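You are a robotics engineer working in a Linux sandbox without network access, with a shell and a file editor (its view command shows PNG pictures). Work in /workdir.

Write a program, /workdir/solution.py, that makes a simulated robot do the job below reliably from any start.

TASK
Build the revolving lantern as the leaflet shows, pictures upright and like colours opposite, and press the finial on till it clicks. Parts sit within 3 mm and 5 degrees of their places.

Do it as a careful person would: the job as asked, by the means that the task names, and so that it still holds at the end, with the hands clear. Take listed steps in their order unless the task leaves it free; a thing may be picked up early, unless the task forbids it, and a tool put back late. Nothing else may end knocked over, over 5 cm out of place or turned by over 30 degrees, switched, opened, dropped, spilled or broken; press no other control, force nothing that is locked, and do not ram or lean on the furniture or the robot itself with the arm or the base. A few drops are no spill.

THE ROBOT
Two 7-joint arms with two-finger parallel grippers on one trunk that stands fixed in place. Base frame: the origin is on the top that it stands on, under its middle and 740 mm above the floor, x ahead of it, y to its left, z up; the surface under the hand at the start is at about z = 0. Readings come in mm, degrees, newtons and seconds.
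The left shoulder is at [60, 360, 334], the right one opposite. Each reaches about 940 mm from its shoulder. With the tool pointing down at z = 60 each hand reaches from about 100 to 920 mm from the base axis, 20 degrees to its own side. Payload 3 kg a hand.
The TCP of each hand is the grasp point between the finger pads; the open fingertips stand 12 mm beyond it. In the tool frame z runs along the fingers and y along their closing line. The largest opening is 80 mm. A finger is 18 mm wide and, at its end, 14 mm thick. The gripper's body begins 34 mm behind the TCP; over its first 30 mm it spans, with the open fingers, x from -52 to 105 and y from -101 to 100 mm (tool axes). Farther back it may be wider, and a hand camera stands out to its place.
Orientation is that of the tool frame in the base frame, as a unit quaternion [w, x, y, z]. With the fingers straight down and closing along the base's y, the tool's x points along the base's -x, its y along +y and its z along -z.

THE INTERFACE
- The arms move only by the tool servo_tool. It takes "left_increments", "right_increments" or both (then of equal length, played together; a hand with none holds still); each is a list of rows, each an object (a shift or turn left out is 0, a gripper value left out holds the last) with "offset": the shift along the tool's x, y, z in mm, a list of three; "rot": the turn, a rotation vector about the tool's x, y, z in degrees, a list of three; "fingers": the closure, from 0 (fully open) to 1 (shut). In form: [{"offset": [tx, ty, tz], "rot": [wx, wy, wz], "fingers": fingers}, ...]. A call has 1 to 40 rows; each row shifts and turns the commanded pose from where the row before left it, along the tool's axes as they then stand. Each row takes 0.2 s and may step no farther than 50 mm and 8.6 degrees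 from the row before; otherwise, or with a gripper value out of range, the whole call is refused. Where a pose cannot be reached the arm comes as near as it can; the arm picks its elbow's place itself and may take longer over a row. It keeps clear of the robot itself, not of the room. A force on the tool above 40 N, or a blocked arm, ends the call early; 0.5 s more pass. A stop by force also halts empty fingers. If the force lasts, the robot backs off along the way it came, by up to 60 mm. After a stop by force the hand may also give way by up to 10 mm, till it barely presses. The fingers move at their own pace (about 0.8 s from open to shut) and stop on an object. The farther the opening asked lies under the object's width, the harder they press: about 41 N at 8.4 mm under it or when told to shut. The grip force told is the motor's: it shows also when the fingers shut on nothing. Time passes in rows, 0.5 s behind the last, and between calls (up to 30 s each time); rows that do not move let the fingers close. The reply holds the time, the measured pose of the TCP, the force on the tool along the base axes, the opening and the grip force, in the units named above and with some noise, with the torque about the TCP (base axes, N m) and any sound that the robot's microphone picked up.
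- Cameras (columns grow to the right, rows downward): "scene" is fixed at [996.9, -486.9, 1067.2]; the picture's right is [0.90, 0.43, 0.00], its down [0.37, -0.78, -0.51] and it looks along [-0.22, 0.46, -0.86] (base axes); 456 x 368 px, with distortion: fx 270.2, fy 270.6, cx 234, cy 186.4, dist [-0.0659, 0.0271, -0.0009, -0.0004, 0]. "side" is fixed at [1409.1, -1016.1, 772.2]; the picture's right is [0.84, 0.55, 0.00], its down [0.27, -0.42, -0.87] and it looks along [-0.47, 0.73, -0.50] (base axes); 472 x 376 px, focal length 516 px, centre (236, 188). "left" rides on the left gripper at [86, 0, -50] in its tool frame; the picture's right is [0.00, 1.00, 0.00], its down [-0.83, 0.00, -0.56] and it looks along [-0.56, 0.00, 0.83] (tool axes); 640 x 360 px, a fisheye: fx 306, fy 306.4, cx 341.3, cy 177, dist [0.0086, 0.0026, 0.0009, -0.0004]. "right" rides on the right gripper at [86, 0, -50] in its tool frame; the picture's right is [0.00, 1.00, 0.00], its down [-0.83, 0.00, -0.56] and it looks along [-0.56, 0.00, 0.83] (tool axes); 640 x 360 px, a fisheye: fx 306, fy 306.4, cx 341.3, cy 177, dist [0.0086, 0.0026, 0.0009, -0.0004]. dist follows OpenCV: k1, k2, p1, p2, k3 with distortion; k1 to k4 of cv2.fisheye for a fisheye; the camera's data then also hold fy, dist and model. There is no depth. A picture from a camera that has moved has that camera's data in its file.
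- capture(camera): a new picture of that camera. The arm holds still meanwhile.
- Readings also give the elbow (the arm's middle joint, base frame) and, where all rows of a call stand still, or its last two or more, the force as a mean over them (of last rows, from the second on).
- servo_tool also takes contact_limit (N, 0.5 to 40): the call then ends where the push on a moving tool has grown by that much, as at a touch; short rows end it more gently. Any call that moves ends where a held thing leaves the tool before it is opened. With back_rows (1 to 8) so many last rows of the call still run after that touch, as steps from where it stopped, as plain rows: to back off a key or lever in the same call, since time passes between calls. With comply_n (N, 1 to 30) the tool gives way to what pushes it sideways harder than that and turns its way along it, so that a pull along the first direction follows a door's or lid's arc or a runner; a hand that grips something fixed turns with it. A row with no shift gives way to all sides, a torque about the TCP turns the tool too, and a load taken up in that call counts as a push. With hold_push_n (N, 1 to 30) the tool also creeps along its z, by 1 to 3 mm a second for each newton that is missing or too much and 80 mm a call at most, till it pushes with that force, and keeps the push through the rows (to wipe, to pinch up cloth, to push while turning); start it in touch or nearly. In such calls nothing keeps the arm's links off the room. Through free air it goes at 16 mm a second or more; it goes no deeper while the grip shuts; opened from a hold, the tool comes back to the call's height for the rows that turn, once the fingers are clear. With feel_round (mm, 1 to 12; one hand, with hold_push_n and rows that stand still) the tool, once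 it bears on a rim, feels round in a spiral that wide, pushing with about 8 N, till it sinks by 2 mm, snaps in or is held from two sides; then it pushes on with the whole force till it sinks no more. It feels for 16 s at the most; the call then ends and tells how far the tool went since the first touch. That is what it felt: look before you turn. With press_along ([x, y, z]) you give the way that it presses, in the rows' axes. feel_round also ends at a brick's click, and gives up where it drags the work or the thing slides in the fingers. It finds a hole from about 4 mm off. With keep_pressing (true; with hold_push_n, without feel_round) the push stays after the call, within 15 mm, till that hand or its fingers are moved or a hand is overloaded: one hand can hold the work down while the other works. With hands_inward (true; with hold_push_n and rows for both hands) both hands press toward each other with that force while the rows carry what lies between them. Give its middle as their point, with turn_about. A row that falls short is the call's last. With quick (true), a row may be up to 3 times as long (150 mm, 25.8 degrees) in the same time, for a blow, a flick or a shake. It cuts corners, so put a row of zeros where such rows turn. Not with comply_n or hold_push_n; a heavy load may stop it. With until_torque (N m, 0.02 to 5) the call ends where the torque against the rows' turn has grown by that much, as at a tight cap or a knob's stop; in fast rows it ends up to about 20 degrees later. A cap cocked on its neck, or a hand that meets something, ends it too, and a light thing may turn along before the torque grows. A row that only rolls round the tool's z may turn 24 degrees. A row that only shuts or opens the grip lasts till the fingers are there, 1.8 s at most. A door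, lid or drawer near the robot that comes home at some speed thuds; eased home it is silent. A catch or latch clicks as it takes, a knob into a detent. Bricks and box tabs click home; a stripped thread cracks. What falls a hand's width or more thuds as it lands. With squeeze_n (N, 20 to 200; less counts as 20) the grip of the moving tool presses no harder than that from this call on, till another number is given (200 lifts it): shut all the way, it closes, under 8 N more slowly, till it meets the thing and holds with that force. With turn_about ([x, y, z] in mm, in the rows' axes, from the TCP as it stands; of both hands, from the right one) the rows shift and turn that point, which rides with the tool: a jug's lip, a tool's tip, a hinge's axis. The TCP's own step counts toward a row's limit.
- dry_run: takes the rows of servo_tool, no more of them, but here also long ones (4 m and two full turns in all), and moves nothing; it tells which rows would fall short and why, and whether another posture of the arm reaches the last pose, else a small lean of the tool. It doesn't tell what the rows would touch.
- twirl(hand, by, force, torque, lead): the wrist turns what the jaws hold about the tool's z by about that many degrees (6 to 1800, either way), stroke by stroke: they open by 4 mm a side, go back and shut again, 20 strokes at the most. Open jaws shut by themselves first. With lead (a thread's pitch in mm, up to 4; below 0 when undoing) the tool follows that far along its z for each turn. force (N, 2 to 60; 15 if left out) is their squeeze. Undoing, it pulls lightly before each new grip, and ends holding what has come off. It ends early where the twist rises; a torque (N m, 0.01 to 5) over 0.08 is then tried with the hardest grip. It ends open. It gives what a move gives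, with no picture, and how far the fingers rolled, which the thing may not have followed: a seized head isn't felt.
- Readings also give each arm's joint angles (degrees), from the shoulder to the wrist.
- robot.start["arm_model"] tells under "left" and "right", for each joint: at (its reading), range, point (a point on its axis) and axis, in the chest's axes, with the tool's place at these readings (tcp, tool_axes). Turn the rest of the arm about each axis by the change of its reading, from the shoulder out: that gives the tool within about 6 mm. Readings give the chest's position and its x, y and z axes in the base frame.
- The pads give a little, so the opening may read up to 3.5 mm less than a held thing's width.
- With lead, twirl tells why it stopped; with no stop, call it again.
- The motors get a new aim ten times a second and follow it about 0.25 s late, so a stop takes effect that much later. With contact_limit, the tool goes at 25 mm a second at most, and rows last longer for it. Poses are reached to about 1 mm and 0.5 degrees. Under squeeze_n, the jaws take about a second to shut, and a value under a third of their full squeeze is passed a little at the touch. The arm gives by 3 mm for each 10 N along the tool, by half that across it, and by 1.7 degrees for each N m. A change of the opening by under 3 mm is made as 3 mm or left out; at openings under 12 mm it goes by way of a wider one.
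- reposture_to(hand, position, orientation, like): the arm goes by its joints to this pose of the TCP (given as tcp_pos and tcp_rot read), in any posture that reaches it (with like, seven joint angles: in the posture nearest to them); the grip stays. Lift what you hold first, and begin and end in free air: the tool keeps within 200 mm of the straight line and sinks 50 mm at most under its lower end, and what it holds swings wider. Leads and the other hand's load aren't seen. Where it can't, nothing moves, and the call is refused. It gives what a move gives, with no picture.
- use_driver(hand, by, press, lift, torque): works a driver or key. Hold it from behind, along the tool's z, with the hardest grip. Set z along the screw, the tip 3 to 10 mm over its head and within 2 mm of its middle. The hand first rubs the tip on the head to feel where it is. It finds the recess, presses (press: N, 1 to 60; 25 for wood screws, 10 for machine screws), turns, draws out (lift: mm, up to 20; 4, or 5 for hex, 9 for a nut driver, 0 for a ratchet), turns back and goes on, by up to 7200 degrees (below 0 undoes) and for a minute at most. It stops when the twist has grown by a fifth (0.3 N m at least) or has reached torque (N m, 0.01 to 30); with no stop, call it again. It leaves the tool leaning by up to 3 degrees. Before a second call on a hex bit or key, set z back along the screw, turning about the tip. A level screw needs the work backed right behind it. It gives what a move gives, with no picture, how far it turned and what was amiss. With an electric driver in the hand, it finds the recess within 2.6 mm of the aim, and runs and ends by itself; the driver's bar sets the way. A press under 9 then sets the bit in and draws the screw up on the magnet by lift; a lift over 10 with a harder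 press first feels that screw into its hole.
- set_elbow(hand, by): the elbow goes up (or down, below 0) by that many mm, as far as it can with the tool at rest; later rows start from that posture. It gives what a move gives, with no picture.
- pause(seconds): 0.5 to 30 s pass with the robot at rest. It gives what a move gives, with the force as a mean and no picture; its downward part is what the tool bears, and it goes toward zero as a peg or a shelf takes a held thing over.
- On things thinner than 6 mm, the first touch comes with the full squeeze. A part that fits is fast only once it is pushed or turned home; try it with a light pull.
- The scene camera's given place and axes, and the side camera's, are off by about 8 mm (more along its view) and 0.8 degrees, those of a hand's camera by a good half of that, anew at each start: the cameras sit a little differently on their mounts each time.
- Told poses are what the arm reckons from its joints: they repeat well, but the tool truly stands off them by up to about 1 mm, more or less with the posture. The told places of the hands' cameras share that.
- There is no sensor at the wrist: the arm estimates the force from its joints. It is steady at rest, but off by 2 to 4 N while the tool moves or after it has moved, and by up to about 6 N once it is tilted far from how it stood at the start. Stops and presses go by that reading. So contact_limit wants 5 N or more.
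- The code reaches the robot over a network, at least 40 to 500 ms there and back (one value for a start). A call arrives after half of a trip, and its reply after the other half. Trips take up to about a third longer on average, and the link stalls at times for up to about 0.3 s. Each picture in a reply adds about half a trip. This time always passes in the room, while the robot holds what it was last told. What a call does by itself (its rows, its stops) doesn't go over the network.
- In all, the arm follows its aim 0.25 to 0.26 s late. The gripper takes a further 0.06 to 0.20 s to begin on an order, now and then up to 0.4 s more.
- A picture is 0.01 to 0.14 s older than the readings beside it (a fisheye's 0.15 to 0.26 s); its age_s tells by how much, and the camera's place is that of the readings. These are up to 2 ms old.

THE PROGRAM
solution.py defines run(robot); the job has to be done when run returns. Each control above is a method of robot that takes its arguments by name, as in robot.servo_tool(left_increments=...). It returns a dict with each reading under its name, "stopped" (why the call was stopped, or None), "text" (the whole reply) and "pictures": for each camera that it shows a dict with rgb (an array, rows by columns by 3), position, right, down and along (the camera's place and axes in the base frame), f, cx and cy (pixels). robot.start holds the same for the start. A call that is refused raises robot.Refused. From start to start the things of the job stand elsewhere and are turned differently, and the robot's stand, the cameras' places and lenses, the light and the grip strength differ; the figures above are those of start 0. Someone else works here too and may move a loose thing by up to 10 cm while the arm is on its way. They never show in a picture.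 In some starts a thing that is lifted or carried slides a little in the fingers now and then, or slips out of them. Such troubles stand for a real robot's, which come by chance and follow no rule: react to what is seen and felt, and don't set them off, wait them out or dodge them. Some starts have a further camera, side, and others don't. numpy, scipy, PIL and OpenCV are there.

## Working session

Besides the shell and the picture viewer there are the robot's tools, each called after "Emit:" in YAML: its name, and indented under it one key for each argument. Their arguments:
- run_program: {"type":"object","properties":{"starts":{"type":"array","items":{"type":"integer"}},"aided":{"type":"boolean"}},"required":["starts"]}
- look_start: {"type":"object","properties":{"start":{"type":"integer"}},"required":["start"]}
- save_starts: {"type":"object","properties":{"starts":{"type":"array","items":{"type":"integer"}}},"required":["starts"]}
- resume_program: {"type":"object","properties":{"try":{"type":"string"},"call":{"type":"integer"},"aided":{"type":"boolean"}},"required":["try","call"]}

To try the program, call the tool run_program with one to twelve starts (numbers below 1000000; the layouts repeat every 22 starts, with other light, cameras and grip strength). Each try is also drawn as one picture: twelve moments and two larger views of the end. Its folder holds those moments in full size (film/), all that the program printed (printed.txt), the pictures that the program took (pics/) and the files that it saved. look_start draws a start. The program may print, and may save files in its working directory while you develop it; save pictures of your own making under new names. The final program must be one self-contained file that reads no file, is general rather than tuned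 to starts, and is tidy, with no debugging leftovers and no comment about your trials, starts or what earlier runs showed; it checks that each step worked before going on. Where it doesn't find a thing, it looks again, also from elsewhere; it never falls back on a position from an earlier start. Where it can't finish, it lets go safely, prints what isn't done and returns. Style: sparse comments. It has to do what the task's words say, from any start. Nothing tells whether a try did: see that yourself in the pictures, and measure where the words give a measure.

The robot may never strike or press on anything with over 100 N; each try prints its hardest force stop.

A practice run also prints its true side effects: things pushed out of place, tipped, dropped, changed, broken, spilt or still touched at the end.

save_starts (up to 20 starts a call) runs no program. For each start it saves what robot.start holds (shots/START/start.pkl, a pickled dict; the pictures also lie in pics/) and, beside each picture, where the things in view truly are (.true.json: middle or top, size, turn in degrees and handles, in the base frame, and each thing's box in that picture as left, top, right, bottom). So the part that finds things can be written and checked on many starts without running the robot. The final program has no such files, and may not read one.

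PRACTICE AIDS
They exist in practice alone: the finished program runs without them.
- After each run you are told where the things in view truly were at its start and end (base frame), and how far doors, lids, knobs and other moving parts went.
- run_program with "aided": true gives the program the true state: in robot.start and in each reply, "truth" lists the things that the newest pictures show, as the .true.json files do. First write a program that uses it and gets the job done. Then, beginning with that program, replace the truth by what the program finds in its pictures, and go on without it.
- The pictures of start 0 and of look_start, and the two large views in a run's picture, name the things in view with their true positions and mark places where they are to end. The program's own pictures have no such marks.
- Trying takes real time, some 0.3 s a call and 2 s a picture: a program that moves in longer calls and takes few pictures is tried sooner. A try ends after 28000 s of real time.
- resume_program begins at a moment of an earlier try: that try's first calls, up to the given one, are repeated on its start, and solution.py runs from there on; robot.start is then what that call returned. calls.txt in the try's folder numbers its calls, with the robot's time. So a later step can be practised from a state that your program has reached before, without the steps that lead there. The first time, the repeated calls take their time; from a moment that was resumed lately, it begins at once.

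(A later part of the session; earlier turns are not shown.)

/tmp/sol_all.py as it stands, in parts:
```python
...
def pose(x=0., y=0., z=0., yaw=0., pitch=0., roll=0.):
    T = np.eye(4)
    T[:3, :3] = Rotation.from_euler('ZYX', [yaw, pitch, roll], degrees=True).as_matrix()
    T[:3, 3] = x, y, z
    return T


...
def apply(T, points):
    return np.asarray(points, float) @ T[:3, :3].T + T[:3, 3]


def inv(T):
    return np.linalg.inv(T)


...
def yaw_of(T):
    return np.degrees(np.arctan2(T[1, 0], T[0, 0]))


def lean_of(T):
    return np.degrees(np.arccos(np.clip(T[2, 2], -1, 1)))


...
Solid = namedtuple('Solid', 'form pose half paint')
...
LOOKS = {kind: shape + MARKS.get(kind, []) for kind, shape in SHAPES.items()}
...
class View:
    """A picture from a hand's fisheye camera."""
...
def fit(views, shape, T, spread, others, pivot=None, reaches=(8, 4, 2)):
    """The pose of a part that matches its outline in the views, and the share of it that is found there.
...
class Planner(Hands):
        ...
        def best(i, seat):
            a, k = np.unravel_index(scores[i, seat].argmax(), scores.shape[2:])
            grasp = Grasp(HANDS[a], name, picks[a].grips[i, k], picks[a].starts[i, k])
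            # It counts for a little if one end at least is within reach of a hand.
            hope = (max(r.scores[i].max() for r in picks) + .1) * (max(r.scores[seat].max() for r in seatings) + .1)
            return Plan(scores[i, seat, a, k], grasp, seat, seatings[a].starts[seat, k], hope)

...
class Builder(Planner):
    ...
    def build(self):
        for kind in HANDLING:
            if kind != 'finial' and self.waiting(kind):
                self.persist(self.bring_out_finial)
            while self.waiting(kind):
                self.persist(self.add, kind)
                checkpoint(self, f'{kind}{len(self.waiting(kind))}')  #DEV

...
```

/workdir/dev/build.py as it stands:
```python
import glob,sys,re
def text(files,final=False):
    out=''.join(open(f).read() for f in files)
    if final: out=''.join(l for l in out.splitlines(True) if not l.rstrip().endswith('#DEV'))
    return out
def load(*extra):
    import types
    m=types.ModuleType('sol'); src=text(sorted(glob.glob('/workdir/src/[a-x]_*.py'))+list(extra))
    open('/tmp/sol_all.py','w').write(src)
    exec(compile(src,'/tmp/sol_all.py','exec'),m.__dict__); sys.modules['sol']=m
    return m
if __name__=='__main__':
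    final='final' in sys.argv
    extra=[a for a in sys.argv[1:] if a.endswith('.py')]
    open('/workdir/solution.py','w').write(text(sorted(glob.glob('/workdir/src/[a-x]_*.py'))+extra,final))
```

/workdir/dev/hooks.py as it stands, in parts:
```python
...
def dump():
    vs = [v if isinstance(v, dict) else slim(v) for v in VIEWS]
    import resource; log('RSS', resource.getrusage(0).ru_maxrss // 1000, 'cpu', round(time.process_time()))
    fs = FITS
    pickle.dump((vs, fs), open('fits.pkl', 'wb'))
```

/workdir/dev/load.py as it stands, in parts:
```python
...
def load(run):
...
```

View /workdir/view/v.png

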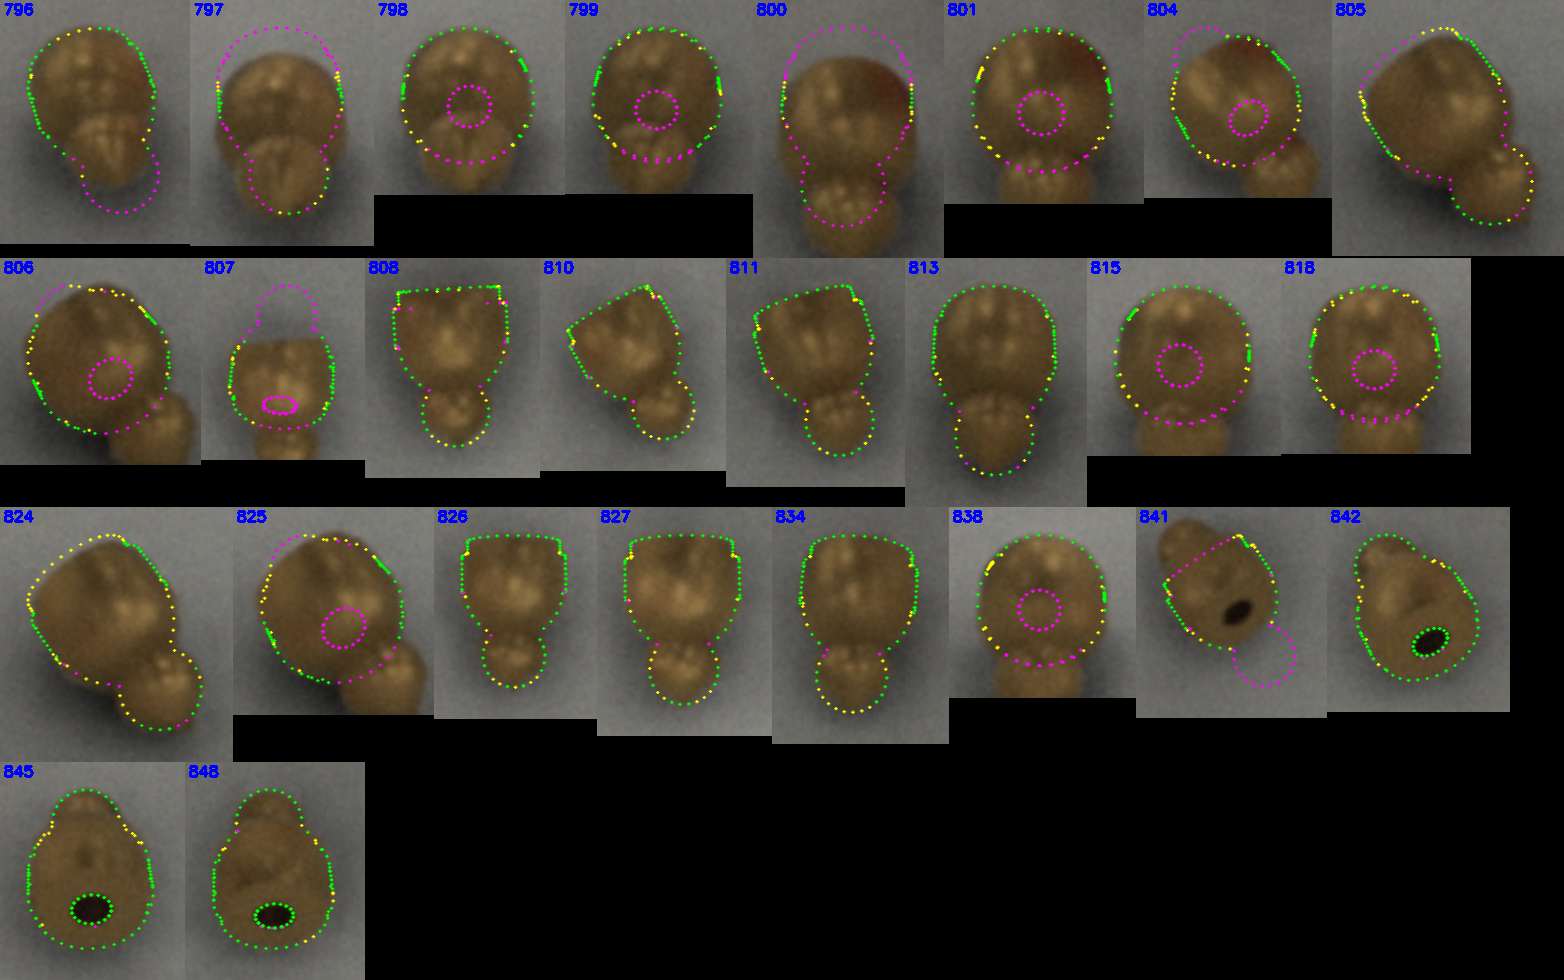

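```bash
cd /workdir/dev; cat load.py; cat > t60.py <<'E'
import build,sys,glob,time
build.load()
from load import *
np.set_printoptions(precision=2,suppress=True,linewidth=200)
out=[]
for r in sorted(glob.glob('/workdir/runs/0[456]*')):
    try: V,F=load(r.split('/')[-1])
    except Exception as e: continue
    seen={}
    for i,f in enumerate(F):
        if f[1]=='finial' and len(f[0])==1 and abs(lean_of(f[3])-109)<.01 and list(f[6])==[6,6,0,0,0,20]:
            if f[0][0] not in seen or f[4]>seen[f[0][0]][1][4]: seen[f[0][0]]=(i,f)
    for vi,(i,f) in seen.items():
        v=V[vi]; out.append((r[-11:],i,{k:x for k,x in v.__dict__.items() if k!='fingers'},[tuple(s) for s in v.fingers],f[2],f[3],f[4],[tuple(s) for s in f[5]]))
    print(r[-11:],len(seen),end='; ',flush=True)
pickle.dump(out,open('/tmp/fin.pkl','wb')); print(len(out))
E
python t60.py; ls -la /tmp/fin.pkl
```

```text
import pickle,numpy as np,cv2
from sol import *
def load(run):
    vs,fs=pickle.load(open(f'/workdir/runs/{run}/fits.pkl','rb')); V=[]
    import zlib; fs=[pickle.loads(zlib.decompress(f)) if isinstance(f,bytes) else f for f in fs]
    for d in vs:
        if isinstance(d['rgb'],bytes): d['rgb']=cv2.imdecode(np.frombuffer(d['rgb'],np.uint8),1)
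        v=View.__new__(View); v.__dict__.update(d); v.fingers=[Solid(*s) for s in d['fingers']]; v.maps={}; v.slack=0.
        v.image=cv2.GaussianBlur((v.rgb/d['grey']).astype(np.float32),(0,0),.6); V.append(v)
    F=[f[:5]+([Solid(*s) for s in f[5]],)+f[6:] for f in fs]
    return {v.index:v for v in V},F
043_start42 0; 046_start42 0; 047_start36 5; 047_start41 8; 047_start42 1; 047_start45 0; 047_start52 3; 047_start55 10; 048_start46 5; 048_start53 0; 048_start56 3; 048_start59 3; 048_start61 5; 048_start64 2; 048_start67 2; 048_start77 2; 049_start59 0; 050_start46 0; 051_start46 0; 052_start46 0; 053_start46 0; 054_start46 0; 055_start46 0; /056_start1 0; 056_start11 0; 056_start15 0; /056_start9 0; 057_start12 0; 057_start17 0; /057_start2 0; 057_start20 0; /057_start4 0; /057_start6 0; 058_start12 0; 058_start20 0; /058_start4 0; /058_start6 0; 059_start75 3; 059_start86 5; 059_start89 3; 059_start90 5; 059_start91 5; 60_start103 3; 60_start114 3; 60_start115 5; 60_start116 35; 60_start117 2; 60_start118 9; 60_start119 3; 60_start121 5; 135
-rw-r--r-- 1 agent agent 468568161 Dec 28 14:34 /tmp/fin.pkl
```

```bash
cd /workdir/dev; cat > t61.py <<'E'
import build,sys,glob,time
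build.load()
from load import *
np.set_printoptions(precision=2,suppress=True,linewidth=200)
def cases():
    for r,i,d,fing,T0,T1,sh,others in pickle.load(open('/tmp/fin.pkl','rb')):
        v=View.__new__(View); v.__dict__.update(d); v.fingers=[Solid(*s) for s in fing]
        yield r,i,v,T0,T1,sh,[s for s in (Solid(*s) for s in others) if np.linalg.norm(s.pose[:3,3]-T1[:3,3])<s.half.max()+150]
def ballf(T):
    c=apply(T,(0,0,9.5)); a=T[:3,2]; return pose(*c,np.degrees(np.arctan2(a[1],a[0])))
if __name__=='__main__':
  res=[]
  for k,(r,i,v,T0,T1,sh,others) in enumerate(cases()):
    if k%2!=int(sys.argv[1]): continue
    P=ballf(T1); best=[]
    for yaw in (0,180):
      for dx in (0,-4,4):
        for lean in (109,90):
            Q=P@pose(dx,yaw=yaw); S=Q@pose(pitch=lean)@pose(z=-9.5)
            X,s=fit([v],LOOKS['finial'],S,[6,6,0,0,12,20],others,Q,(8,4,2))
            best.append((s,X))
    s,X=max(best,key=lambda b:b[0]); res.append((k,s,X))
    d=inv(P)@ballf(X)
    print(r,i,f'{sh:.2f} -> {s:.2f} lean {lean_of(X):.0f} d {d[:2,3].round(1)} yaw {yaw_of(d):.0f}',flush=True)
  pickle.dump(res,open(f'/tmp/fin{sys.argv[1]}.pkl','wb'))
E
export OMP_NUM_THREADS=1; (python t61.py 0 > /tmp/a.txt &  sleep 2; python t61.py 1 > /tmp/b.txt; wait); cat /tmp/a.txt /tmp/b.txt | awk '{l=$7; if ($5-$3>0.08 || l<103 || l>115 || $5<0.55) print}' | sort; cat /tmp/a.txt /tmp/b.txt | wc -l
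```

```text
047_start36 0 0.67 -> 0.76 lean 81 d [-0.1 -0.1] yaw 1
047_start36 1 0.58 -> 0.66 lean 82 d [ 0. -0.] yaw -1
047_start41 1107 0.41 -> 0.56 lean 93 d [0.7 0.2] yaw 0
047_start41 1108 0.41 -> 0.79 lean 109 d [-0.1  0.9] yaw 13
047_start41 538 0.44 -> 0.50 lean 72 d [-2.3  0.1] yaw -178
047_start42 896 0.68 -> 0.67 lean 100 d [-0.9 -0. ] yaw 1
047_start55 1049 0.34 -> 0.86 lean 110 d [-1.3  0.1] yaw -0
047_start55 878 0.59 -> 0.75 lean 108 d [ 0.1 -0.3] yaw -1
048_start59 0 0.61 -> 0.76 lean 111 d [-0.1  0. ] yaw -0
048_start59 3 0.51 -> 0.63 lean 86 d [-0.2  0.1] yaw 2
048_start59 4 0.49 -> 0.63 lean 90 d [-4.1  0.1] yaw 179
048_start64 309 0.70 -> 0.72 lean 87 d [ 0.2 -0. ] yaw 0
048_start77 0 0.67 -> 0.74 lean 84 d [ 0.1 -0. ] yaw -2
048_start77 1 0.68 -> 0.73 lean 88 d [ 0.2 -0.1] yaw 2
059_start75 1035 0.71 -> 0.77 lean 82 d [0. 0.] yaw -1
059_start75 1036 0.65 -> 0.76 lean 83 d [ 0.3 -0.1] yaw -0
059_start91 831 0.62 -> 0.73 lean 80 d [ 0.1 -0. ] yaw -1
60_start103 1 0.61 -> 0.68 lean 84 d [0.3 0. ] yaw 0
60_start115 68 0.63 -> 0.71 lean 84 d [ 0.3 -0. ] yaw 6
60_start115 69 0.66 -> 0.75 lean 83 d [0.1 0. ] yaw 1
60_start115 853 0.76 -> 0.86 lean 92 d [-0.2  0. ] yaw 1
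60_start115 854 0.70 -> 0.87 lean 93 d [0.2 0. ] yaw 1
60_start116 1 0.39 -> 0.62 lean 88 d [-1.1 -0.2] yaw -0
60_start116 54 0.51 -> 0.77 lean 94 d [-1.4  0.2] yaw -0
60_start116 55 0.49 -> 0.81 lean 94 d [-0.9 -0. ] yaw -2
60_start116 796 0.63 -> 0.91 lean 84 d [-1.8  0.1] yaw -7
60_start116 798 0.40 -> 0.82 lean 87 d [-4.4  0.1] yaw 178
60_start116 799 0.46 -> 0.92 lean 84 d [-4.7  0.3] yaw 178
60_start116 801 0.41 -> 0.92 lean 99 d [-6.2 -0.2] yaw -178
60_start116 804 0.37 -> 0.70 lean 105 d [-5.6 -0.6] yaw -168
60_start116 806 0.43 -> 0.76 lean 93 d [-4.2 -1. ] yaw -168
60_start116 807 0.36 -> 0.73 lean 80 d [-4.3 -0.2] yaw -173
60_start116 811 0.69 -> 0.77 lean 82 d [ 0.2 -0. ] yaw -4
60_start116 813 0.75 -> 0.91 lean 97 d [-0.1 -0. ] yaw -0
60_start116 815 0.37 -> 0.86 lean 99 d [-6.4 -0.3] yaw -176
60_start116 818 0.43 -> 0.92 lean 95 d [-5.3 -0.2] yaw -177
60_start116 820 0.38 -> 0.92 lean 99 d [-6.2  0.2] yaw 179
60_start116 823 0.36 -> 0.67 lean 90 d [-5.5 -0.5] yaw -176
60_start116 824 0.41 -> 0.75 lean 92 d [ 1.6 -0.3] yaw -8
60_start116 826 0.74 -> 0.74 lean 85 d [ 0. -0.] yaw -0
60_start116 827 0.70 -> 0.71 lean 85 d [-0.1 -0. ] yaw -0
60_start116 833 0.65 -> 0.74 lean 87 d [-0.1  0.1] yaw -5
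60_start116 834 0.72 -> 0.78 lean 86 d [0.4 0. ] yaw 2
60_start116 836 0.79 -> 0.80 lean 97 d [ 0.1 -0. ] yaw 6
60_start116 838 0.38 -> 0.89 lean 99 d [-6.3 -0.2] yaw -178
60_start116 841 0.43 -> 0.84 lean 108 d [-4.6  0. ] yaw 176
60_start117 1 0.71 -> 0.79 lean 88 d [ 0.6 -0. ] yaw -0
60_start118 833 0.78 -> 0.88 lean 92 d [0.1 0. ] yaw 1
60_start118 835 0.37 -> 0.93 lean 96 d [-5.3  0.2] yaw 176
60_start118 836 0.47 -> 0.84 lean 93 d [-5.1 -0. ] yaw -180
60_start118 837 0.44 -> 0.90 lean 94 d [ 1.4 -0.1] yaw -4
60_start118 839 0.72 -> 0.79 lean 87 d [ 0.5 -0. ] yaw -2
60_start118 840 0.50 -> 0.80 lean 92 d [1.3 0.2] yaw 3
60_start119 1021 0.68 -> 0.80 lean 82 d [-0.   0.1] yaw 1
60_start119 1022 0.69 -> 0.77 lean 84 d [0.1 0. ] yaw 2
60_start121 0 0.66 -> 0.76 lean 80 d [0.1 0. ] yaw -2
60_start121 1 0.66 -> 0.75 lean 84 d [-0.4 -0. ] yaw -4
60_start121 879 0.67 -> 0.77 lean 106 d [ 0.3 -0. ] yaw -1
60_start121 880 0.66 -> 0.75 lean 107 d [0.1 0. ] yaw -0
135
```

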